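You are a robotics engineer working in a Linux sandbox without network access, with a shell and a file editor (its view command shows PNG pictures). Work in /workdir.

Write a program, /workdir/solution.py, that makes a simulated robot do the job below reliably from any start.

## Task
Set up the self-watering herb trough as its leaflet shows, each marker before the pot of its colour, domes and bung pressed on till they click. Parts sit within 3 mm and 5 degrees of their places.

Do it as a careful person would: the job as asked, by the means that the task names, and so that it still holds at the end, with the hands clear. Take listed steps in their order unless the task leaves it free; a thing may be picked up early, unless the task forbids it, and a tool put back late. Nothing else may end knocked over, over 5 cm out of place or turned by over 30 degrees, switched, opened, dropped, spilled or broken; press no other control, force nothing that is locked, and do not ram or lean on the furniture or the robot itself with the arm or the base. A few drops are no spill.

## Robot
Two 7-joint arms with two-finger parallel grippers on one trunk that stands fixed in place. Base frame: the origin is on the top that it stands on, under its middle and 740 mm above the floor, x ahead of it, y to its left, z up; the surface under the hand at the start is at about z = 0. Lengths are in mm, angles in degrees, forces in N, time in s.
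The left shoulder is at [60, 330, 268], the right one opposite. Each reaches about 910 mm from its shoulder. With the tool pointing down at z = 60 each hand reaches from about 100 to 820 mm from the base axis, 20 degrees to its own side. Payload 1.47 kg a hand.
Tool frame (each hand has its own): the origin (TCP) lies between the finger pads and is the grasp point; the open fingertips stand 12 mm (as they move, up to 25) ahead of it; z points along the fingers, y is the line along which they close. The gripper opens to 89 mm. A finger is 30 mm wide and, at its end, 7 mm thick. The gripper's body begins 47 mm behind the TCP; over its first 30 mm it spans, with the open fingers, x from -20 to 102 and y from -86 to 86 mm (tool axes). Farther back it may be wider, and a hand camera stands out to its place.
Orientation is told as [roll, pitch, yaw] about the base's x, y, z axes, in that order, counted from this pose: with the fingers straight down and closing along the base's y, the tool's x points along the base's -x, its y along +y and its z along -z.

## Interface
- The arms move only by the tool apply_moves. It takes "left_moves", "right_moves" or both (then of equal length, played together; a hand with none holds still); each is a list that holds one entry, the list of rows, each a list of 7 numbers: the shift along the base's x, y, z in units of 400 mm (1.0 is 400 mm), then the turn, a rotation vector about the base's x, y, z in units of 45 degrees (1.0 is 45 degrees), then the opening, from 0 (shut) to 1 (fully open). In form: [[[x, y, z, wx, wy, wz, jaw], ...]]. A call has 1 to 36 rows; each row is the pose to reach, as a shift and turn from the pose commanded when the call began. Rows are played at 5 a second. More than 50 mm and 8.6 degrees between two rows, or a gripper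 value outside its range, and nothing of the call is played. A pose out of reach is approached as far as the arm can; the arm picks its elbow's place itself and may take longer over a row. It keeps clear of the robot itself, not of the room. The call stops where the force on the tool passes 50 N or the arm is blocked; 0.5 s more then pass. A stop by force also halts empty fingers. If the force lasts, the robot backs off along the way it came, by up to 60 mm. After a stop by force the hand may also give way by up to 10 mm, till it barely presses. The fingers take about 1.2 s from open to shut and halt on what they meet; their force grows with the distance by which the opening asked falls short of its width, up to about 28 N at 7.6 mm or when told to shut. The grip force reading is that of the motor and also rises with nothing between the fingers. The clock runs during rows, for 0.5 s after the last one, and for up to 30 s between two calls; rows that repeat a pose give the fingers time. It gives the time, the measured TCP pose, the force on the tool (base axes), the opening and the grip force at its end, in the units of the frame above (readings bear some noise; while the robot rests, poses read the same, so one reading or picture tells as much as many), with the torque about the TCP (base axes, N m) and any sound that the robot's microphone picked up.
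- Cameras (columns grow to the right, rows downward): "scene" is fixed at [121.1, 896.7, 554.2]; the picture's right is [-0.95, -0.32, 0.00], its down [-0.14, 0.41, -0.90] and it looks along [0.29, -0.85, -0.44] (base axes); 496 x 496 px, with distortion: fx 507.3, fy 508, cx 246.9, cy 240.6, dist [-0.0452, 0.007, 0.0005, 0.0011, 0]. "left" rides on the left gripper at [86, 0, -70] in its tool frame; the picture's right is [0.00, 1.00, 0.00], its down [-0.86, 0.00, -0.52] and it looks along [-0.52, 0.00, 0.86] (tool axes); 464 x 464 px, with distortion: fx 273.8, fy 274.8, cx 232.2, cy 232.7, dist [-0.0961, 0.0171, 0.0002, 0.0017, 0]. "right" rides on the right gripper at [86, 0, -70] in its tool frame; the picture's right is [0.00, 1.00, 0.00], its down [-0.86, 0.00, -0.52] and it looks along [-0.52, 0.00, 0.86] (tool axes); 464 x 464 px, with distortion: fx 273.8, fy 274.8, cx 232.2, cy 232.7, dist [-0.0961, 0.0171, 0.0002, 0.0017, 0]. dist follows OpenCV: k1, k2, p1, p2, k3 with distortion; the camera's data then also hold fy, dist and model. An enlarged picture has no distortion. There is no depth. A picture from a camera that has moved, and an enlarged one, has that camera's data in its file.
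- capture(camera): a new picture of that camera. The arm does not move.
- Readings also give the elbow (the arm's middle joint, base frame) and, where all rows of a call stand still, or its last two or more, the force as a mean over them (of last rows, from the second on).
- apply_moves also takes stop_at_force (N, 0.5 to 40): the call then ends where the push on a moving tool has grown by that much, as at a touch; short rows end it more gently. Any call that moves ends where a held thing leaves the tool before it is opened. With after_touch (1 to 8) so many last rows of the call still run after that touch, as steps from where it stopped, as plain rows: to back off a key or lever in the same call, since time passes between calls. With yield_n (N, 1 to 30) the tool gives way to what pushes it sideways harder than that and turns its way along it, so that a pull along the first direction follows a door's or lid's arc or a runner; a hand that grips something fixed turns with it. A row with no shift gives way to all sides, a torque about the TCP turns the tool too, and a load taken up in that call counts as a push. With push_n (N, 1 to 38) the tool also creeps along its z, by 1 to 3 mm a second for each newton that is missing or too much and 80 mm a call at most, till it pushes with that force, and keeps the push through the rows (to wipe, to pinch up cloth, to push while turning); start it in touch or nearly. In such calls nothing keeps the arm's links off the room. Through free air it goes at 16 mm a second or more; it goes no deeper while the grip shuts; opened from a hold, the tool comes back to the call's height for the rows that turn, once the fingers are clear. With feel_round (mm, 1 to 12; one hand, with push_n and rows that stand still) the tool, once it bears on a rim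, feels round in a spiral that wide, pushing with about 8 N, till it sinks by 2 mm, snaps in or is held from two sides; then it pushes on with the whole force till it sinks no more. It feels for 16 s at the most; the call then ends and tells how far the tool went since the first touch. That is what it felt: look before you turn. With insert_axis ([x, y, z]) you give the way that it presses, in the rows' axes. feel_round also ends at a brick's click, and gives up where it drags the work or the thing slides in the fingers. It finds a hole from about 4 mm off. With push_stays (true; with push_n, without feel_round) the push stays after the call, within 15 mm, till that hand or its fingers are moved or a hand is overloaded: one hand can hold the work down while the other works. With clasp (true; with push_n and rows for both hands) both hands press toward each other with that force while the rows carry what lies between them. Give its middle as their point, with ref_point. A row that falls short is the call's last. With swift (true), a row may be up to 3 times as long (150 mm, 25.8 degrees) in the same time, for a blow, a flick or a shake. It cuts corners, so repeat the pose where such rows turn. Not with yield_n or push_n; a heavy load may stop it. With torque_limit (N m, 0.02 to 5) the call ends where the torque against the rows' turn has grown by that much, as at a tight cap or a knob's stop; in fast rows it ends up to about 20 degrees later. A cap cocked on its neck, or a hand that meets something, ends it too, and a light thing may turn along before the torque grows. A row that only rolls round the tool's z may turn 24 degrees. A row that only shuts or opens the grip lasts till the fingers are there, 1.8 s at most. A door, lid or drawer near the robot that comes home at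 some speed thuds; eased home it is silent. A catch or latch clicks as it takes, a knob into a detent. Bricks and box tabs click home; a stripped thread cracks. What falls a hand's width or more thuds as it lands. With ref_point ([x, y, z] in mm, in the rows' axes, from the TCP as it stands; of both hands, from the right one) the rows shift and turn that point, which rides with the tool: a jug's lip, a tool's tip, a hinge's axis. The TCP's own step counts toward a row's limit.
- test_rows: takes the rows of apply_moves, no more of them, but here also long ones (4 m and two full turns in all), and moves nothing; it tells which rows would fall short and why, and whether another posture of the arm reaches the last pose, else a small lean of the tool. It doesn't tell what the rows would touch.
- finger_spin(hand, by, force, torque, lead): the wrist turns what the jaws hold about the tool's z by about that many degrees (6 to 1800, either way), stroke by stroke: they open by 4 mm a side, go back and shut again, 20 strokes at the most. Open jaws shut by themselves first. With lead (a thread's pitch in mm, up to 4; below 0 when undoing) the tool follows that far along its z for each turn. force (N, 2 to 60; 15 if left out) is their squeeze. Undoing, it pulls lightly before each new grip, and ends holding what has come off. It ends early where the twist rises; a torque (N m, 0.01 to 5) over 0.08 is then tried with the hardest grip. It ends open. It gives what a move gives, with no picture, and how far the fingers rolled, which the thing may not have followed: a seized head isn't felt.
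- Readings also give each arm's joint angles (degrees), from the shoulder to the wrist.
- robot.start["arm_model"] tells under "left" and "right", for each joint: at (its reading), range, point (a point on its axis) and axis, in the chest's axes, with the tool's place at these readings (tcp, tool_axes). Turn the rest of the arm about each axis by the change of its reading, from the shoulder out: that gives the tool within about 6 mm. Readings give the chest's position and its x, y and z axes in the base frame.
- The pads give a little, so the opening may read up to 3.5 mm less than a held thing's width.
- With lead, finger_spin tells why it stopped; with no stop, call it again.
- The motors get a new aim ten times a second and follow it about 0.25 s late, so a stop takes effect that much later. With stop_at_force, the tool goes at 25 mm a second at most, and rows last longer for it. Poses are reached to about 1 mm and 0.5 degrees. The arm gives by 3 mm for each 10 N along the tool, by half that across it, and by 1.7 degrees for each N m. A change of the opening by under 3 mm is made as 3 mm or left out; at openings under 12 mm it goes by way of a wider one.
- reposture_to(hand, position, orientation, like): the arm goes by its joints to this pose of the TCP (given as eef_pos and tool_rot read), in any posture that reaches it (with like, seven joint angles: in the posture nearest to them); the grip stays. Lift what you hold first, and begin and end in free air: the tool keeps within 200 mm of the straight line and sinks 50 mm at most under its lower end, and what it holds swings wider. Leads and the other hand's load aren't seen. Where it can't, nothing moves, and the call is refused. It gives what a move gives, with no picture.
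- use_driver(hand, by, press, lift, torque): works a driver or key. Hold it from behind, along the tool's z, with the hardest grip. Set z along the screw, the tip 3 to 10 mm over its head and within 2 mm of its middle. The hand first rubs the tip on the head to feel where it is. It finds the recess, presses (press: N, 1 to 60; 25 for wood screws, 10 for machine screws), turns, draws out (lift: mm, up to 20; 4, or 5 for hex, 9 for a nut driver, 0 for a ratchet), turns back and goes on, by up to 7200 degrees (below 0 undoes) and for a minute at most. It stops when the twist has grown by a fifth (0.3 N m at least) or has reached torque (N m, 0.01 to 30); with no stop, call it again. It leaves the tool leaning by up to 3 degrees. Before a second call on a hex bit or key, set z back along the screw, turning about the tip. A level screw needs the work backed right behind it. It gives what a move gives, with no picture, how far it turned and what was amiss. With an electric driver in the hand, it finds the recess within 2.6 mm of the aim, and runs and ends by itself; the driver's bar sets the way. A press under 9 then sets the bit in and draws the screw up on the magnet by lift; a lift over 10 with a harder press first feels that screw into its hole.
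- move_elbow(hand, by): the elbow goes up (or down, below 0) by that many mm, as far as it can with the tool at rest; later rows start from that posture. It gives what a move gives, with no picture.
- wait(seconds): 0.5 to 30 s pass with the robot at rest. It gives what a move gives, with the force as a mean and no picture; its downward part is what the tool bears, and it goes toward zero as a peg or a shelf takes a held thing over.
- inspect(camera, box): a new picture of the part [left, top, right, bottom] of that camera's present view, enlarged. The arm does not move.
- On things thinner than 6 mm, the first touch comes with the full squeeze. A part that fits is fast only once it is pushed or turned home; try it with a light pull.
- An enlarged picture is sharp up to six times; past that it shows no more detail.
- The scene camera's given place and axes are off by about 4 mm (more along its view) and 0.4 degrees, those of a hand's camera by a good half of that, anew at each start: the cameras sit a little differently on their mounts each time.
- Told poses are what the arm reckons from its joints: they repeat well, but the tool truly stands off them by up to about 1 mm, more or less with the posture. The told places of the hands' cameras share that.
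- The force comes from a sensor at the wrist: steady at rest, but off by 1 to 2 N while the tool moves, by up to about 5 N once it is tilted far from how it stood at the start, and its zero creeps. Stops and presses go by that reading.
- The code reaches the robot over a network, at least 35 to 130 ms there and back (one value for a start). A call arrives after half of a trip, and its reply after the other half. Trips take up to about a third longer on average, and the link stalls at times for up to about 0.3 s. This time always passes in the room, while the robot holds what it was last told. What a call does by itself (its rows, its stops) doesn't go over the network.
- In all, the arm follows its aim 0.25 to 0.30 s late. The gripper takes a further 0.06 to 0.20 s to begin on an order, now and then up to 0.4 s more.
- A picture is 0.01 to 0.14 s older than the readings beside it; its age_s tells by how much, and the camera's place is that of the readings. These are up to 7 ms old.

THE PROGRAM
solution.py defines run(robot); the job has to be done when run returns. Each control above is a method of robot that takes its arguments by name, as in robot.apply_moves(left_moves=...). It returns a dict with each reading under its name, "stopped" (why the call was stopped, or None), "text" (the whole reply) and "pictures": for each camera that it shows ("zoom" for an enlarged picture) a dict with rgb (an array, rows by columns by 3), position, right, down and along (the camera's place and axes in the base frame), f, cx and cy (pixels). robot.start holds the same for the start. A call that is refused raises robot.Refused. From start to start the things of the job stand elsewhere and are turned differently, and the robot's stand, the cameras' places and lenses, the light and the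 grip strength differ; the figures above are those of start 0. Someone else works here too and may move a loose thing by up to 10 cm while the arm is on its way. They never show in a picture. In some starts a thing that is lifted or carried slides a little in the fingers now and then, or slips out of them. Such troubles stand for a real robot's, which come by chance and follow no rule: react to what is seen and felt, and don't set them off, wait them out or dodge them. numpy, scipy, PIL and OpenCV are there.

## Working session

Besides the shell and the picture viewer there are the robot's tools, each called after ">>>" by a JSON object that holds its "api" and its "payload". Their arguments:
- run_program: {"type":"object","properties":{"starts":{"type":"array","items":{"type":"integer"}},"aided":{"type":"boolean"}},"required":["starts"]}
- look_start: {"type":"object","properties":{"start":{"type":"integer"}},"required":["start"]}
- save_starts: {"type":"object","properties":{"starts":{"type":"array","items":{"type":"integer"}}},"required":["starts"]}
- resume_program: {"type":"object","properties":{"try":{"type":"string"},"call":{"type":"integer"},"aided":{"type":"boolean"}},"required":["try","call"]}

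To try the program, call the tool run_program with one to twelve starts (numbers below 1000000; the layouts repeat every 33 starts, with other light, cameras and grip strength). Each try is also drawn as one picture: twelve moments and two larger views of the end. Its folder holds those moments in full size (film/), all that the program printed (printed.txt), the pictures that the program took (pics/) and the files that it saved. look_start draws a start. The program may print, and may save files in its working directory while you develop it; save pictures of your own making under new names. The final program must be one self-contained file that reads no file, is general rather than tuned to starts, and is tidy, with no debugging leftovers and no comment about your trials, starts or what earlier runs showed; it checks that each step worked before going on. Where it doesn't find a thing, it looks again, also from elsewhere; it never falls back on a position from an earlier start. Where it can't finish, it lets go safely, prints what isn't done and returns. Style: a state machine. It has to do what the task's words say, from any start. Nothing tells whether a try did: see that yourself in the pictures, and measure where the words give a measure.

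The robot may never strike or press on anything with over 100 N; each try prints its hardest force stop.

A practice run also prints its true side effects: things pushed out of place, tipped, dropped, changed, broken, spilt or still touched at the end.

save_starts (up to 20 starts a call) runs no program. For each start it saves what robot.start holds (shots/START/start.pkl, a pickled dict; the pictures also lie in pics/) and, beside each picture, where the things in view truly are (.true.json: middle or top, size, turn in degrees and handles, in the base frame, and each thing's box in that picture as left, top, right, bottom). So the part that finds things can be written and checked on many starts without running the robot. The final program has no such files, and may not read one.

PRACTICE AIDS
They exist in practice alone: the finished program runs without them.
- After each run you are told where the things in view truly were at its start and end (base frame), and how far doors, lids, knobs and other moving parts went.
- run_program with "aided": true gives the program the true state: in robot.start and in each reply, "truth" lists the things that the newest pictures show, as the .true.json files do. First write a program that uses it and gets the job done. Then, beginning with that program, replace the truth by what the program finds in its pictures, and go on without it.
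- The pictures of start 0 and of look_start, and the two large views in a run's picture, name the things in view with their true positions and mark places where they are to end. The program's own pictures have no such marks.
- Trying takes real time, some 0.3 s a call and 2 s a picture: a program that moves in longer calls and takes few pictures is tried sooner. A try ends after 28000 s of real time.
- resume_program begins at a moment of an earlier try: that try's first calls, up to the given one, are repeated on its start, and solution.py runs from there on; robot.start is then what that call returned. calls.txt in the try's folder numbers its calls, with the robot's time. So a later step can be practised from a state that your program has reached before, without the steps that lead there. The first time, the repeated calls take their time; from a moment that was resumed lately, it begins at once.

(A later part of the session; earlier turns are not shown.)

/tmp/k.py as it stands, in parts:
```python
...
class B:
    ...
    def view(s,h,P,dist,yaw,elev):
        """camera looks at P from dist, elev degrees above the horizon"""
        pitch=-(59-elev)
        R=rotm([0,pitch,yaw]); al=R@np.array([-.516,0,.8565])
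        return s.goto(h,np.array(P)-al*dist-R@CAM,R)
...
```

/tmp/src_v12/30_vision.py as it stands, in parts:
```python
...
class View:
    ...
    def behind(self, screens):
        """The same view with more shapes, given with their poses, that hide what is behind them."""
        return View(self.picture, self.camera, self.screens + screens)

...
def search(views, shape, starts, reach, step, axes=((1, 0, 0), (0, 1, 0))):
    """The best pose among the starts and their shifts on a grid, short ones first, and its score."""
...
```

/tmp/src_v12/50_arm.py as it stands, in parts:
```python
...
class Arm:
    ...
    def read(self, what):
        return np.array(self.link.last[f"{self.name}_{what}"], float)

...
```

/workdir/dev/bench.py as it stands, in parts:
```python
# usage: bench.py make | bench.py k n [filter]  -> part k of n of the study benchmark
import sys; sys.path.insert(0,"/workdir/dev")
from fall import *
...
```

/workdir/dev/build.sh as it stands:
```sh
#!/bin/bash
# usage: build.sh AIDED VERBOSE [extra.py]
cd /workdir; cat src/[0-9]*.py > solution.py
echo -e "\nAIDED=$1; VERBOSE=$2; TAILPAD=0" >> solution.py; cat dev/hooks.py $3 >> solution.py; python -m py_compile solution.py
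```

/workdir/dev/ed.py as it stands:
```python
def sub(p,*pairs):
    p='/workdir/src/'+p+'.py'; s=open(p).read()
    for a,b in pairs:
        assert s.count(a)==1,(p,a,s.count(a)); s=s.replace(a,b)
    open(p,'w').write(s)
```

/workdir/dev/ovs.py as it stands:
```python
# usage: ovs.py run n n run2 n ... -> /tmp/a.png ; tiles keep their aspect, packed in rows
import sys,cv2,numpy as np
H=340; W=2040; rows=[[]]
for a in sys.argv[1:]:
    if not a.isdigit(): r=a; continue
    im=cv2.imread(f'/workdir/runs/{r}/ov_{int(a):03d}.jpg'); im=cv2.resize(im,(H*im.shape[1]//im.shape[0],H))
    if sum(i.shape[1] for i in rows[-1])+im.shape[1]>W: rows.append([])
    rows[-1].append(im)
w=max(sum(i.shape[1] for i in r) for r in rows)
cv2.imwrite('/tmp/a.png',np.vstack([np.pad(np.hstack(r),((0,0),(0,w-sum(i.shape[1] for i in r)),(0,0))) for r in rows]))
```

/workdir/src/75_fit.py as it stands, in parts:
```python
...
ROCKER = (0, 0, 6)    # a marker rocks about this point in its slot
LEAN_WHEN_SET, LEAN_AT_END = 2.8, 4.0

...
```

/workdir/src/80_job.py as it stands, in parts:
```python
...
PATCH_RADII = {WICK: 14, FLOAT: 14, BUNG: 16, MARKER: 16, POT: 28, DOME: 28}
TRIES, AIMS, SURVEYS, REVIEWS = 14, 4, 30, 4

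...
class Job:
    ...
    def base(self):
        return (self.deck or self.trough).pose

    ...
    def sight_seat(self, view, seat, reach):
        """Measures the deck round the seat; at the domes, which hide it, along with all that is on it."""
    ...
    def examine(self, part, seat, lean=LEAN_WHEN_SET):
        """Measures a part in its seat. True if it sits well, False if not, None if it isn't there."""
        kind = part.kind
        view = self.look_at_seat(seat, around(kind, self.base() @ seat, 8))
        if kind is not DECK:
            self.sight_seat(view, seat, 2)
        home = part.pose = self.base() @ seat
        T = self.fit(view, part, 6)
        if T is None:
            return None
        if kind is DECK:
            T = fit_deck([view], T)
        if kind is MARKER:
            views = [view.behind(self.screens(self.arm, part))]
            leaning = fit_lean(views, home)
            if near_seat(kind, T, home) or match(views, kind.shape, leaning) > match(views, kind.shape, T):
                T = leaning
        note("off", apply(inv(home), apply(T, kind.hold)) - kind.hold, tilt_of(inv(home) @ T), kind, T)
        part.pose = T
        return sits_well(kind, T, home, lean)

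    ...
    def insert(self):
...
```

>>> {"api": "run_program", "payload": {"starts": [156,157,158,159,160], "aided": true}}

```text
start 156: the program ran to its end; ended at 710 s after 424 calls; force stops 0; side effects: none; picture: runs/045_start156/film.png
truly, at the start (base frame, mm): stoneware trough middle [285.0, -232.0, 27.0], turned -91.0 degrees; trough deck middle [444.0, -190.0, 10.0], turned -100.0 degrees; wick stick middle [152.0, 112.0, 39.0], turned -63.0 degrees; basil seedling pot middle [492.0, 138.0, 38.0], turned 28.0 degrees; basil marker middle [171.0, -610.0, 29.0], turned -68.0 degrees; wick stick middle [175.0, 68.0, 39.0], turned -63.0 degrees; mint seedling pot middle [472.0, 277.0, 38.0], turned 32.0 degrees; mint marker middle [111.0, -462.0, 29.0], turned -68.0 degrees; wick stick middle [197.0, 23.0, 39.0], turned -63.0 degrees; thyme seedling pot middle [332.0, 62.0, 38.0], turned -131.0 degrees; thyme marker middle [141.0, -536.0, 29.0], turned -68.0 degrees; level float middle [220.0, -22.0, 48.0], turned -63.0 degrees; seedling dome middle [510.0, -683.0, 32.0], turned -120.0 degrees; seedling dome middle [292.0, -585.0, 32.0], turned -89.0 degrees; seedling dome middle [368.0, -490.0, 32.0], turned 158.0 degrees; filler bung middle [466.0, -398.0, 11.0], turned 4.0 degrees
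truly, at the end (base frame, mm): stoneware trough middle [287.0, -232.0, 27.0], turned -91.0 degrees; trough deck middle [287.0, -232.0, 50.0], turned -91.0 degrees; basil seedling pot middle [304.0, -129.0, 86.0], turned 27.0 degrees; basil marker middle [250.0, -129.0, 72.0], turned 89.0 degrees; mint seedling pot middle [303.0, -208.0, 86.0], turned -28.0 degrees; mint marker middle [248.0, -208.0, 72.0], turned 89.0 degrees; thyme seedling pot middle [301.0, -286.0, 86.0], turned -132.0 degrees; thyme marker middle [247.0, -285.0, 72.0], turned 89.0 degrees; level float middle [313.0, -350.0, 51.0], turned -124.0 degrees; seedling dome middle [301.0, -286.0, 128.0], turned -60.0 degrees; seedling dome middle [304.0, -129.0, 128.0], turned 0.0 degrees; seedling dome middle [303.0, -208.0, 128.0], turned -141.0 degrees; filler bung middle [264.0, -348.0, 51.0], turned 63.0 degrees; label block middle [142.0, -536.0, 9.0], turned -68.0 degrees
The herb trough is set up.
|de |wi |wi |wi |fl |bu |bpo |mpo |tpo locate>survey |tpo |bma |mma |tma lean6/6 verify>choose |tma |do |do |do leans [0, 0, 0] real 746

start 157: the program ran to its end; ended at 728 s after 420 calls; force stops 0; side effects: none; picture: runs/045_start157/film.png
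truly, at the start (base frame, mm): stoneware trough middle [273.0, -33.0, 27.0], turned -97.0 degrees; trough deck middle [431.0, 60.0, 10.0], turned 88.0 degrees; wick stick middle [307.0, 341.0, 39.0], turned -101.0 degrees; basil seedling pot middle [172.0, 182.0, 38.0], turned -152.0 degrees; basil marker middle [277.0, -419.0, 29.0], turned -95.0 degrees; wick stick middle [298.0, 292.0, 39.0], turned -101.0 degrees; mint seedling pot middle [183.0, 411.0, 38.0], turned -2.0 degrees; mint marker middle [290.0, -259.0, 29.0], turned -95.0 degrees; wick stick middle [288.0, 243.0, 39.0], turned -101.0 degrees; thyme seedling pot middle [487.0, 300.0, 38.0], turned 118.0 degrees; thyme marker middle [284.0, -339.0, 29.0], turned -95.0 degrees; level float middle [278.0, 194.0, 48.0], turned -101.0 degrees; seedling dome middle [430.0, -301.0, 32.0], turned 104.0 degrees; seedling dome middle [456.0, -473.0, 32.0], turned -8.0 degrees; seedling dome middle [313.0, -551.0, 32.0], turned -145.0 degrees; filler bung middle [197.0, -300.0, 11.0], turned 73.0 degrees
truly, at the end (base frame, mm): stoneware trough middle [273.0, -33.0, 27.0], turned -97.0 degrees; trough deck middle [274.0, -34.0, 50.0], turned -97.0 degrees; basil seedling pot middle [301.0, 66.0, 86.0], turned -144.0 degrees; basil marker middle [246.0, 72.0, 72.0], turned 83.0 degrees; wick stick middle [300.0, 66.0, 42.0], turned -138.0 degrees; mint seedling pot middle [292.0, -12.0, 86.0], turned -99.0 degrees; mint marker middle [237.0, -5.0, 72.0], turned -97.0 degrees; wick stick middle [282.0, -89.0, 42.0], turned -108.0 degrees; thyme seedling pot middle [283.0, -90.0, 86.0], turned 52.0 degrees; thyme marker middle [229.0, -83.0, 72.0], turned -97.0 degrees; level float middle [287.0, -154.0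, 51.0], turned -138.0 degrees; seedling dome middle [292.0, -12.0, 128.0], turned 153.0 degrees; seedling dome middle [283.0, -90.0, 128.0], turned 58.0 degrees; seedling dome middle [301.0, 66.0, 128.0], turned -48.0 degrees; filler bung middle [240.0, -146.0, 51.0], turned 82.0 degrees
The herb trough is set up.
|de |wi |wi |wi |fl |bu verify>choose |bu |bpo |mpo |tpo |bma |mma |tma |do |do slide6/0 |do leans [0, 0, 0] real 740

start 158: the program ran to its end; ended at 812 s after 453 calls; force stops 0; side effects: none; picture: runs/045_start158/film.png
truly, at the start (base frame, mm): stoneware trough middle [333.0, -152.0, 27.0], turned -90.0 degrees; trough deck middle [480.0, -125.0, 10.0], turned -90.0 degrees; wick stick middle [195.0, 213.0, 39.0], turned -59.0 degrees; basil seedling pot middle [409.0, 142.0, 38.0], turned -87.0 degrees; basil marker middle [155.0, -522.0, 29.0], turned -106.0 degrees; wick stick middle [221.0, 170.0, 39.0], turned -59.0 degrees; mint seedling pot middle [470.0, 305.0, 38.0], turned 148.0 degrees; mint marker middle [199.0, -368.0, 29.0], turned -106.0 degrees; wick stick middle [247.0, 128.0, 39.0], turned -59.0 degrees; thyme seedling pot middle [362.0, 374.0, 38.0], turned -121.0 degrees; thyme marker middle [177.0, -445.0, 29.0], turned -106.0 degrees; level float middle [273.0, 85.0, 48.0], turned -59.0 degrees; seedling dome middle [176.0, -182.0, 32.0], turned -89.0 degrees; seedling dome middle [598.0, -424.0, 32.0], turned 91.0 degrees; seedling dome middle [408.0, -590.0, 32.0], turned 3.0 degrees; filler bung middle [308.0, -434.0, 11.0], turned -127.0 degrees
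truly, at the end (base frame, mm): stoneware trough middle [333.0, -152.0, 27.0], turned -90.0 degrees; trough deck middle [333.0, -152.0, 50.0], turned -90.0 degrees; basil seedling pot middle [348.0, -49.0, 86.0], turned -117.0 degrees; basil marker middle [294.0, -50.0, 72.0], turned 90.0 degrees; mint seedling pot middle [349.0, -128.0, 86.0], turned 87.0 degrees; mint marker middle [293.0, -128.0, 72.0], turned -91.0 degrees; wick stick middle [347.0, -50.0, 42.0], turned -58.0 degrees; thyme seedling pot middle [348.0, -206.0, 86.0], turned 164.0 degrees; thyme marker middle [293.0, -205.0, 72.0], turned 90.0 degrees; level float middle [360.0, -270.0, 51.0], turned -103.0 degrees; seedling dome middle [349.0, -128.0, 128.0], turned -105.0 degrees; seedling dome middle [348.0, -206.0, 128.0], turned -164.0 degrees; seedling dome middle [348.0, -49.0, 128.0], turned 77.0 degrees; filler bung middle [312.0, -268.0, 51.0], turned -98.0 degrees
The herb trough is set up.
|de |wi |wi |wi |fl |bu feel |bpo |mpo |tpo |bma [stopped in row 18 (right hand): the held thing left the tool] carry>check_grip check_grip>recover LYING(marker,[314, -427, 2],90) study+ recover>choose |bma lift>offer |bma there-marker0.20 take>back_off back_off>survey survey>withdraw withdraw>check_grip check_grip>offer |bma |mma |tma |do slide7/0 |do |do leans [0, 0, 0] real 886

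start 159: the program ran to its end; ended at 1156 s after 644 calls; force stops 0; side effects: none; picture: runs/045_start159/film.png
truly, at the start (base frame, mm): stoneware trough middle [282.0, -158.0, 27.0], turned -87.0 degrees; trough deck middle [426.0, -181.0, 10.0], turned -90.0 degrees; wick stick middle [351.0, 203.0, 39.0], turned -118.0 degrees; basil seedling pot middle [49.0, -190.0, 38.0], turned 120.0 degrees; basil marker middle [209.0, -580.0, 29.0], turned -89.0 degrees; wick stick middle [328.0, 159.0, 39.0], turned -118.0 degrees; mint seedling pot middle [506.0, 212.0, 38.0], turned -56.0 degrees; mint marker middle [207.0, -420.0, 29.0], turned -89.0 degrees; wick stick middle [304.0, 115.0, 39.0], turned -118.0 degrees; thyme seedling pot middle [133.0, 224.0, 38.0], turned -38.0 degrees; thyme marker middle [208.0, -500.0, 29.0], turned -89.0 degrees; level float middle [280.0, 71.0, 48.0], turned -118.0 degrees; seedling dome middle [376.0, -458.0, 32.0], turned 174.0 degrees; seedling dome middle [68.0, -456.0, 32.0], turned 76.0 degrees; seedling dome middle [225.0, -682.0, 32.0], turned -126.0 degrees; filler bung middle [467.0, -480.0, 11.0], turned -82.0 degrees
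truly, at the end (base frame, mm): stoneware trough middle [282.0, -158.0, 27.0], turned -87.0 degrees; trough deck middle [282.0, -158.0, 50.0], turned -86.0 degrees; basil seedling pot middle [290.0, -55.0, 86.0], turned 44.0 degrees; basil marker middle [236.0, -59.0, 72.0], turned 93.0 degrees; wick stick middle [290.0, -55.0, 42.0], turned -144.0 degrees; mint seedling pot middle [296.0, -134.0, 86.0], turned -97.0 degrees; mint marker middle [241.0, -137.0, 72.0], turned 94.0 degrees; wick stick middle [295.0, -133.0, 42.0], turned -145.0 degrees; thyme seedling pot middle [300.0, -212.0, 86.0], turned -94.0 degrees; thyme marker middle [247.0, -215.0, 72.0], turned 94.0 degrees; level float middle [317.0, -274.0, 51.0], turned -146.0 degrees; seedling dome middle [290.0, -55.0, 128.0], turned -123.0 degrees; seedling dome middle [300.0, -212.0, 128.0], turned -160.0 degrees; seedling dome middle [296.0, -134.0, 128.0], turned -33.0 degrees; filler bung middle [269.0, -275.0, 51.0], turned -35.0 degrees
The herb trough is set up.
|de |wi |wi |wi |fl |bu there-bung0.03 take>back_off back_off>survey |bu |bpo [stopped in row 7 (right hand): the held thing left the tool;] carry>check_grip check_grip>recover LYING(ng pot,[74, -156, 29],79) study+ recover>choose |bpo lift>offer |bpo |mpo |tpo |bma lean6/6 verify>choose |bma |mma lean3/3 verify>choose |mma |tma |do |do |do lean5/6 lean4/6 lean2/2 review>choose |bma(c13) lean4/6 verify>choose |bma(c13) lean6/6 verify>choose |bma(c13) lean5/6 lean6/6 review>choose |tma(c15) lean6/6 verify>choose |tma(c16) leans [0, 0, 1] real 1184

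start 160: the program ran to its end; ended at 731 s after 425 calls; force stops 0; side effects: none; picture: runs/045_start160/film.png
truly, at the start (base frame, mm): stoneware trough middle [324.0, -19.0, 27.0], turned -94.0 degrees; trough deck middle [472.0, -34.0, 10.0], turned -91.0 degrees; wick stick middle [296.0, 346.0, 39.0], turned -100.0 degrees; basil seedling pot middle [157.0, -98.0, 38.0], turned -72.0 degrees; basil marker middle [252.0, -417.0, 29.0], turned -92.0 degrees; wick stick middle [287.0, 297.0, 39.0], turned -100.0 degrees; mint seedling pot middle [173.0, 105.0, 38.0], turned 82.0 degrees; mint marker middle [257.0, -257.0, 29.0], turned -92.0 degrees; wick stick middle [278.0, 247.0, 39.0], turned -100.0 degrees; thyme seedling pot middle [496.0, 338.0, 38.0], turned 30.0 degrees; thyme marker middle [255.0, -337.0, 29.0], turned -92.0 degrees; level float middle [269.0, 198.0, 48.0], turned -100.0 degrees; seedling dome middle [483.0, -268.0, 32.0], turned 9.0 degrees; seedling dome middle [422.0, -386.0, 32.0], turned 122.0 degrees; seedling dome middle [324.0, -553.0, 32.0], turned 175.0 degrees; filler bung middle [182.0, -356.0, 11.0], turned 88.0 degrees
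truly, at the end (base frame, mm): stoneware trough middle [325.0, -18.0, 27.0], turned -94.0 degrees; trough deck middle [326.0, -17.0, 50.0], turned -94.0 degrees; wick stick middle [346.0, 83.0, 42.0], turned -134.0 degrees; basil seedling pot middle [347.0, 84.0, 86.0], turned -76.0 degrees; basil marker middle [293.0, 87.0, 72.0], turned -94.0 degrees; wick stick middle [337.0, -72.0, 42.0], turned -134.0 degrees; mint seedling pot middle [342.0, 5.0, 86.0], turned 78.0 degrees; mint marker middle [288.0, 9.0, 72.0], turned 86.0 degrees; wick stick middle [341.0, 5.0, 42.0], turned -89.0 degrees; thyme seedling pot middle [337.0, -72.0, 86.0], turned -31.0 degrees; thyme marker middle [283.0, -69.0, 72.0], turned -94.0 degrees; level float middle [345.0, -137.0, 51.0], turned -134.0 degrees; seedling dome middle [337.0, -72.0, 128.0], turned 34.0 degrees; seedling dome middle [342.0, 5.0, 128.0], turned -166.0 degrees; seedling dome middle [347.0, 84.0, 128.0], turned -84.0 degrees; filler bung middle [298.0, -132.0, 51.0], turned -127.0 degrees
The herb trough is set up.
|de [stopped in row 4 (right hand): the held thing left the tool;] lift>check_grip check_grip>recover study+ recover>choose |de |wi |wi |wi |fl |bu verify>choose |bu |bpo |mpo |tpo |bma |mma |tma |do |do |do leans [0, 0, 0] real 783
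```

```bash
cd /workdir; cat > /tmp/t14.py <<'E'
import glob,re,numpy as np,collections
D=collections.defaultdict(list)
for r in sorted(glob.glob('runs/039*')+glob.glob('runs/04*')):
    try: L=open(r+'/log.txt').read().split('\n')
    except: continue
    dome=False
    for l in L:
        if l.startswith('== dome'): dome=True
        m=re.search(r'off marker .*? tilt ([\d.]+) TRUE.* tilt ([\d.]+)/(\d+)',l)
        if m: D[dome,int(m[3])].append(float(m[1]))
for k in sorted(D): print(k,len(D[k]),np.sort(D[k]) if len(D[k])<30 else np.percentile(D[k],[0,25,50,75,90,100]))
E
python /tmp/t14.py; grep -h "MARKER\|^== .*marker\|^== dome\|review" runs/045_start159/log.txt runs/044_start153/log.txt runs/043_start144/log.txt| cut -c1-110; grep -B12 "verify -> choose" runs/045_start157/log.txt runs/045_start160/log.txt | grep -v " fit " | cut -d/ -f3- | cut -c1-330
```

```text
(False, 0) 50 [0.1 0.3 0.5 0.6 0.8 1.1]
(False, 1) 11 [0.2 0.4 0.4 0.6 0.8 1.2 1.3 1.5 1.7 1.7 1.9]
(False, 2) 5 [1.9 2.  2.  2.4 3. ]
(False, 3) 4 [2.5 2.7 2.8 2.9]
(False, 6) 11 [4.8 5.4 5.6 5.6 5.7 5.7 5.7 5.8 5.8 5.8 5.8]
(True, 0) 66 [0.1 0.3 0.3 0.5 0.7 1.2]
(True, 1) 6 [0.1 0.3 0.5 0.8 1.5 1.7]
(True, 2) 3 [2.1 2.3 3.7]
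(True, 3) 3 [0.8 1.  2.5]
(True, 6) 11 [4.3 4.4 4.4 4.7 4.7 5.4 5.6 6.  6.  6.1 6.3]
== basil marker t=578.3 right cost 1.59 w 2.8 lean 0 polar [289. -59. -31.] [324.  57.  36.] sp 18.8 G [ 0.   
   MARKER basil marker [236.0, -59.0, 72.0] 6 None
== basil marker t=618.6 right cost 2.26 w 2.8 lean 0 polar [321.  58.  36.] [324.  57.  37.] sp 18.8 G [ 0.   
   MARKER basil marker [238.0, -59.0, 72.0] 2 None
== mint marker t=649.7 right cost 2.31 w 2.8 lean 15 polar [173. -33. -57.] [270.  48.  46.] sp 18.8 G [-6.5  
   MARKER mint marker [241.0, -137.0, 72.0] 3 None
== mint marker t=679.7 right cost 2.59 w 2.8 lean 0 polar [263.  47.  46.] [265.  47.  47.] sp 18.8 G [ 0.   0
   MARKER basil marker [235.0, -59.0, 72.0] 6 None
   MARKER mint marker [243.0, -137.0, 72.0] 1 None
== thyme marker t=701.0 right cost 1.65 w 2.8 lean 0 polar [223. -49. -40.] [219.  32.  62.] sp 18.8 G [ 0.   
   MARKER thyme marker [247.0, -215.0, 72.0] 2 None
== dome t=739.6 right cost 0.47 w 16 lean 0 polar [341. -22.   7.] [358.  50.  -1.] sp 32 G [ 0.   0.  75.5] s
== dome t=778.7 right cost 0.47 w 16 lean 0 polar [388. -65.   5.] [306.  40.  -6.] sp 32 G [ 0.   0.  75.5] s
   MARKER mint marker [242.0, -137.0, 72.0] 0 None
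== dome t=818.7 right cost 1.35 w 16 lean 20 polar [134. -86.  -4.] [277.  27.   7.] sp 32 G [-0.  -8.7 78.1] 
  >>> review -> choose t=894.0
== basil marker t=894.0 right cost 12.87 w 46 lean 10 polar [318.  58. 125.] [321.  58. 126.] sp 62 G [-0.  -4
   MARKER thyme marker [244.0, -215.0, 72.0] 6 None
== basil marker t=927.8 right cost 13.17 w 46 lean 15 polar [322.  57. 126.] [319.  58. 126.] sp 62 G [-0.  -6
== basil marker t=951.6 right cost 12.84 w 46 lean 10 polar [318.  58. 125.] [321.  57. 126.] sp 62 G [-0.  -4
   MARKER basil marker [236.0, -59.0, 72.0] 0 None
  >>> review -> choose t=1023.5
== thyme marker t=1037.0 left cost 15.34 w 46 lean 0 polar [ 576.  -72. -104.] [ 577.  -71. -105.] sp 62 G [ 0
== thyme marker t=1084.0 left cost 15.68 w 46 lean 10 polar [ 575.  -71. -105.] [ 574.  -72. -105.] sp 62 G [-
   MARKER thyme marker [247.0, -215.0, 72.0] 1 None
== basil marker t=419.5 right cost 1.83 w 2.8 lean 0 polar [220. -58. -56.] [399.  65.  26.] sp 18.8 G [ 0.   
   MARKER basil marker [231.0, 30.0, 72.0] 1 None
== mint marker t=459.4 right cost 2.43 w 2.8 lean 15 polar [188. -11.  76.] [336.  59.  32.] sp 18.8 G [ 6.5  
   MARKER mint marker [230.0, -48.0, 72.0] 3 None
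== thyme marker t=493.3 right cost 2.36 w 2.8 lean 15 polar [188. -39. -75.] [272.  51.  40.] sp 18.8 G [-6.5 
   MARKER basil marker [230.0, 30.0, 72.0] 0 None
   MARKER thyme marker [231.0, -126.0, 72.0] 6 None
== thyme marker t=525.5 right cost 2.11 w 2.8 lean 0 polar [264.  51.  40.] [267.  50.  41.] sp 18.8 G [ 0.   
== thyme marker t=548.1 right cost 2.40 w 2.8 lean 0 polar [266.  51.  40.] [268.  50.  41.] sp 18.8 G [ 0.   
   MARKER mint marker [229.0, -49.0, 72.0] 6 None
   MARKER thyme marker [232.0, -127.0, 72.0] 0 None
== dome t=570.1 right cost 0.47 w 16 lean 0 polar [269.   3.  -3.] [425.  58.   2.] sp 32 G [ 0.   0.  75.5] s
== dome t=619.1 right cost 0.51 w 16 lean 0 polar [402. -42.  -3.] [362.  51.  -6.] sp 32 G [ 0.   0.  75.5] s
== dome t=664.9 right cost 0.48 w 16 lean 0 polar [412.  -6.   6.] [305.  42.   4.] sp 32 G [ 0.   0.  75.5] s
  >>> review -> choose t=742.7
== mint marker t=742.7 right cost 12.91 w 46 lean 10 polar [324.  60. 121.] [327.  59. 122.] sp 62 G [-0.  -4.
   MARKER mint marker [230.0, -48.0, 72.0] 1 None
== basil marker t=386.7 left cost 3.24 w 2.8 lean 15 polar [624. -72. 158.] [161. -39. -24.] sp 18.8 G [ 6.5  
   MARKER basil marker [182.0, 236.0, 72.0] 0 None
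== mint marker t=415.8 left cost 1.62 w 2.8 lean 0 polar [482. -65. -26.] [227. -46. -17.] sp 18.8 G [ 0.   0.
   MARKER mint marker [219.0, 167.0, 72.0] 0 None
== thyme marker t=448.1 right cost 1.63 w 2.8 lean 0 polar [246.  36.  50.] [469.  66.  52.] sp 18.8 G [ 0.   
   MARKER mint marker [217.0, 165.0, 72.0] 6 None
   MARKER thyme marker [255.0, 98.0, 72.0] 3 None
== dome t=494.5 left cost 0.47 w 16 lean 0 polar [517. -54.  -6.] [185. -21.   3.] sp 32 G [ 0.   0.  75.5] sl
== dome t=535.7 left cost 0.54 w 16 lean 0 polar [559. -45.  -0.] [249. -34.   1.] sp 32 G [ 0.   0.  75.5] sl
== dome t=596.0 left cost 0.52 w 16 lean 0 polar [523. -38.  -7.] [250. -34.   1.] sp 32 G [ 0.   0.  75.5] sl
== dome t=642.8 right cost 0.74 w 16 lean 10 polar [214.  60.  -0.] [517.  62.  -5.] sp 32 G [ 2.2  3.8 77.2] 
  >>> review -> choose t=733.3
== mint marker t=733.3 left cost 12.86 w 46 lean 10 polar [ 225.  -48. -105.] [ 226.  -47. -106.] sp 62 G [-0.
   MARKER mint marker [219.0, 166.0, 72.0] 1 None
log.txt-   slid bung #39 at [ 196.6 -299.4   69.1] d [-0.7  0.3 -0.8] [ 0.2  0.2 -0.1] sc 0.60 sh 0.68 TRUE err [-1.4  0.5 -0.9] tilt 0.3/0
log.txt-   held bung #40 at [ 197.  -299.3   69.3] d [-0.3  0.4 -0.6] [ 0.2  0.2 -0.1] sc 0.59 sh 0.66 TRUE err [-1.   0.6 -0.7] tilt 0.2/0
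log.txt-   sight deck #41 at [273.3 -34.6  38.9] d [-0.1  0.5 -1.1] [ 0.1  0.2 -0.4] sc 0.91 sh 0.93 TRUE err [-0.7 -0.6 -1.1] tilt 0.2/0
log.txt-   slid bung #41 at [ 239.6 -148.2  102.2] d [ 0.8 -0.1 -0.8] [-0.1 -0.2 -0. ] sc 0.69 sh 0.73 TRUE err [-0.4 -0.2 -1.8] tilt 0.3/0
log.txt-   held bung #42 at [ 239.2 -147.9  102.4] d [ 0.4  0.2 -0.6] [-0.  -0.3  0. ] sc 0.67 sh 0.77 TRUE err [-0.7  0.1 -1.6] tilt 0.2/0
log.txt-   slid bung #42 at [ 238.9 -147.2   54.3] d [ 0.5 -0.1 -0.6] [ 0.  -0.3  0. ] sc 0.72 sh 0.90 TRUE err [-0.1 -0.3 -1.7] tilt 0.3/0
log.txt-   held bung #43 at [ 238.6 -147.1   54.4] d [ 0.2 -0.  -0.5] [-0.  -0.3  0. ] sc 0.71 sh 0.91 TRUE err [-0.4 -0.2 -1.6] tilt 0.2/0
log.txt-     r 306.1 n9 {'stop_at_force': 11} err [-0.   0.4  6.7] [-0.1 -0.1  0.2] F [-0.1  0.2  1.1] op 31.6 28.0 stopped in row 9 (right hand): the force on the tool changed by as much as was asked; the commanded pose now lies on the row's line, as far along as the tool got
log.txt-   in [0.  0.4 1.7]
log.txt-   sight deck #44 at [268.4 -32.7  41.7] d [-4.8  1.8  1.7] [-0.1 -0.3  0.2] sc 0.60 sh 0.51 TRUE err [-5.7  1.3  1.7] tilt 0.4/0
log.txt-   sight bung #45 at [ 237.8 -146.9   40.9] d [ 4.  -1.5 -0.8] [-0.   0.3 -0. ] sc 0.87 sh 0.90 TRUE err [-1.2  0.1 -0.1] tilt 0.1/0
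log.txt-   off bung [-4.3 -0.1 -0.8] tilt 0.3 TRUE err [-1.2  0.1 -0.1] tilt 0.1/0
log.txt:  >>> verify -> choose t=309.3
--
log.txt-   slid bung #41 at [ 181.2 -355.8   68.6] d [-1.2  0.  -1. ] [ 0.5  0.3 -0.2] sc 0.58 sh 0.64 TRUE err [ 0.3  0.1 -1.4] tilt 0.6/0
log.txt-   held bung #42 at [ 181.7 -356.    68.9] d [-0.7 -0.2 -0.7] [ 0.3  0.2 -0.1] sc 0.57 sh 0.61 TRUE err [ 0.7 -0.1 -1.1] tilt 0.4/0
log.txt-   sight deck #43 at [325.9 -17.5  40. ] d [0.9 0.9 0. ] [ 0.2 -0.  -0.1] sc 0.93 sh 0.95 TRUE err [-0.1  0.5  0. ] tilt 0.2/0
log.txt-   slid bung #43 at [ 296.6 -133.4  101.8] d [ 0.9  0.  -0.8] [ 0.1 -0.   0. ] sc 0.65 sh 0.76 TRUE err [ 0.7  0.5 -1.2] tilt 0.7/1
log.txt-   held bung #44 at [ 296.1 -133.   102.1] d [ 0.4  0.4 -0.5] [ 0.3 -0.1  0.1] sc 0.63 sh 0.79 TRUE err [ 0.2  0.8 -0.9] tilt 0.8/1
log.txt-   slid bung #44 at [ 297.8 -132.6   55.3] d [ 0.5 -0.2 -0.5] [-0.1 -0.1 -0. ] sc 0.75 sh 0.92 TRUE err [ 0.8  0.5 -0.7] tilt 0.3/0
log.txt-   held bung #45 at [ 297.6 -132.5   55.4] d [ 0.3 -0.1 -0.4] [-0.1 -0.1 -0. ] sc 0.74 sh 0.93 TRUE err [ 0.6  0.5 -0.6] tilt 0.3/0
log.txt-     r 330.0 n9 {'stop_at_force': 11} err [0.1 0.6 6.5] [ 0.  -0.1  0.1] F [-0.2  0.4  0.6] op 32.0 20.9 stopped in row 10 (right hand): the force on the tool changed by as much as was asked; the commanded pose now lies on the row's line, as far along as the tool got
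log.txt-   in [0.2 0.6 1.5]
log.txt-   sight deck #46 at [321.6 -15.7  41.9] d [-4.3  1.6  1.9] [-0.1 -0.7  0.4] sc 0.63 sh 0.56 TRUE err [-4.5  2.3  1.9] tilt 0.7/0
log.txt-   sight bung #47 at [ 297.7 -131.4   41.3] d [ 3.8 -1.2 -0.4] [0.1 0.4 0. ] sc 0.88 sh 0.92 TRUE err [0.6 0.6 0.3] tilt 0.4/0
log.txt-   off bung [-4.1 -0.1 -0.5] tilt 0.4 TRUE err [0.6 0.6 0.3] tilt 0.4/0
log.txt:  >>> verify -> choose t=333.5
```

```bash
cd /workdir; python dev/ovs.py 045_start157 41 43 44 45 045_start160 46 47; grep -h "sight deck" runs/04[3-5]*/log.txt | python -c "
import sys,re,numpy as np
E=[]
for l in sys.stdin:
    m=re.search(r'#(\d+).*sc (\S+) sh (\S+) TRUE err \[(.*?)\]',l)
    if m: E.append((np.hypot(*map(float,m[4].split()[:2])),float(m[2]),float(m[3]),int(m[1])))
E=np.array(E); print(len(E),np.percentile(E[:,0],[50,90,97,99])); print(E[E[:,0]>2.2].round(2))"
```

```text
764 [0.76157731 1.54560398 2.06446875 3.33112076]
[[  5.26   0.55   0.58  44.  ]
 [  2.48   0.63   0.53  99.  ]
 [  2.3    0.85   0.72  37.  ]
 [  2.9    0.41   0.44  44.  ]
 [  2.48   0.67   0.71 105.  ]
 [  2.45   0.72   0.69 117.  ]
 [  3.5    0.51   0.48  44.  ]
 [  3.54   0.64   0.72  89.  ]
 [  2.64   0.54   0.54  49.  ]
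 [  5.69   0.78   0.88  53.  ]
 [  2.73   0.52   0.52  44.  ]
 [  2.82   0.79   0.83 131.  ]
 [  2.24   0.56   0.63  91.  ]
 [  3.57   0.67   0.79 110.  ]
 [  2.83   0.65   0.65 112.  ]
 [  5.85   0.6    0.51  44.  ]
 [  3.85   0.54   0.53  44.  ]
 [  3.23   0.63   0.64 142.  ]
 [  2.63   0.81   0.76 195.  ]
 [  5.05   0.63   0.56  46.  ]]
```

View /tmp/a.png

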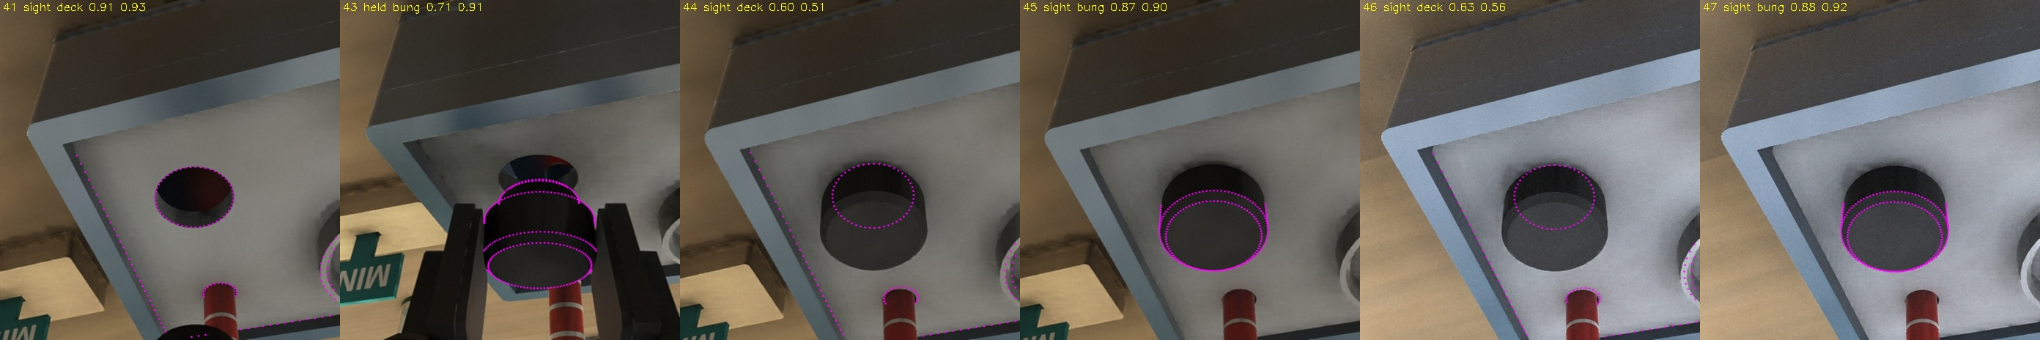

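```bash
cd /workdir; cat > /tmp/e.py <<'E'
import sys; sys.path.insert(0,"/workdir/dev")
from ed import sub
sub('80_job',('''            self.sight_seat(view, seat, 2)
''','''            self.sight_seat(view.behind([(kind.shape, self.base() @ seat)]), seat, 2)
'''),("TRIES, AIMS, SURVEYS, REVIEWS = 14, 4, 30, 4","TRIES, AIMS, SURVEYS, REVIEWS = 14, 4, 30, 7"))
sub('75_fit',("2.8, 4.0","2.8, 3.5"))
E
python /tmp/e.py; dev/build.sh 1 0; grep -n "sight deck #53 .*sc 0.78" runs/04[3-5]*/log.txt | cut -c1-200; f=$(grep -l "sight deck #53 .*sc 0.78" runs/04[3-5]*/log.txt | head -1); grep -B9 -A12 "sight deck #53 .*sc 0.78" $f | cut -c1-220; python dev/ovs.py $(basename $(dirname $f)) 51 52 53 54 55 56
```

```text
runs/044_start150/log.txt:165:   sight deck #53 at [253.7 218.   39.4] d [ 3.9  1.8 -0.6] [ 0.  -0.   3.2] sc 0.78 sh 0.88 TRUE err [ 5.6 -1.  -0.6] tilt 0.0/0
     r 425.2 n6 {'push_n': 32} err [-0.2  0.7 -1.1] [-0.1 -0.1  0.2] F [ -3.4 -12.   30.4] op 0.0 22.0 heard: snap
     r 426.9 n3  err [  0.   -1.4 -12.5] [ 0.2  0.1 -0.2] F [-0.8  0.  -0.2] op 0.0 19.8
   test every row is in reach
== basil pot t=438.2 left cost 0.73 w 60 lean 10 polar [505.  37.  -7.] [204.  -3.   4.] sp 76 G [ 3.1  1.8 53.7] slant 10 q [-112.  -17.   -3.  106.   -1.   91.    1.]
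   sight pot #51 at [460.3 632.    0.2] d [-0.2  0.4  0.2] [-0.1 -0.1  0. ] sc 0.69 sh 0.72 TRUE err [0.3 0.1 0.2] tilt 0.1/0
   there pot 0.73
     l 449.5 n2 {'stop_at_force': 8} err [ 0.3 -0.2 -0.1] [ 0.1  0.2 -0. ] F [0.  0.  0.3] op 76.3 0.1
   slid pot #51 at [460.1 631.7  70.4] d [-0.1 -0.1  0.4] [-0.4  0.3  0. ] sc 0.62 sh 0.65 TRUE err [ 0.3 -0.   0.4] tilt 0.5/0
   held pot #52 at [460.1 631.7  70.3] d [-0.1 -0.1  0.3] [-0.3  0.2  0. ] sc 0.62 sh 0.63 TRUE err [ 0.2 -0.1  0.3] tilt 0.4/0
   sight deck #53 at [253.7 218.   39.4] d [ 3.9  1.8 -0.6] [ 0.  -0.   3.2] sc 0.78 sh 0.88 TRUE err [ 5.6 -1.  -0.6] tilt 0.0/0
   there wick 0.71
   slid pot #53 at [261.1 318.5 131. ] d [-0.4 -0.1 -0.2] [-0.2  0.1  0. ] sc 0.59 sh 0.68 TRUE err [-0.6 -0.2 -0. ] tilt 1.1/1
   held pot #54 at [261.4 318.5 131.5] d [-0.1 -0.1  0.3] [-0.2  0.4  0. ] sc 0.60 sh 0.66 TRUE err [-0.1 -0.2  0.5] tilt 0.9/1
   slid pot #54 at [260.2 320.8  82.2] d [ 0.1 -0.1  0.3] [-0.2  0.2  0. ] sc 0.63 sh 0.68 TRUE err [ 0.1 -0.3  0.2] tilt 0.2/0
   held pot #55 at [260.1 320.8  82.1] d [ 0.  -0.1  0.2] [-0.2  0.2  0. ] sc 0.63 sh 0.69 TRUE err [ 0.  -0.3  0.1] tilt 0.2/0
     l 464.8 n17 {'stop_at_force': 11} err [1.  0.1 5.8] [-0.1 -0.2  0. ] F [-0.4  0.   0.3] op 59.7 21.6 stopped in row 18 (left hand): the force on the tool changed by as much as was asked; the commanded pose now lies 
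   in [1.2 0.  0.8]
   sight deck #56 at [248.5 217.5  39.2] d [-5.2 -0.6 -0.8] [-0.1  0.2 -1.5] sc 0.34 sh 0.43 TRUE err [ 0.5 -1.5 -0.8] tilt 0.2/0
   sight pot #57 at [261.1 320.7  48.2] d [ 0.9 -0.1  0.2] [-0.   0.2  0. ] sc 0.75 sh 0.75 TRUE err [ 0.2 -0.3  0.2] tilt 0.2/0
   off pot [1.  0.4 0.2] tilt 0.2 TRUE err [ 0.2 -0.3  0.2] tilt 0.2/0
   test every row is in reach
== mint pot t=474.4 left cost 0.50 w 60 lean 0 polar [458.  59.   1.] [223. -23. -33.] sp 76 G [ 0.   0.  51.9] slant 0 q [-45. -13.   0. 103.   0.  91.  -0.]
```

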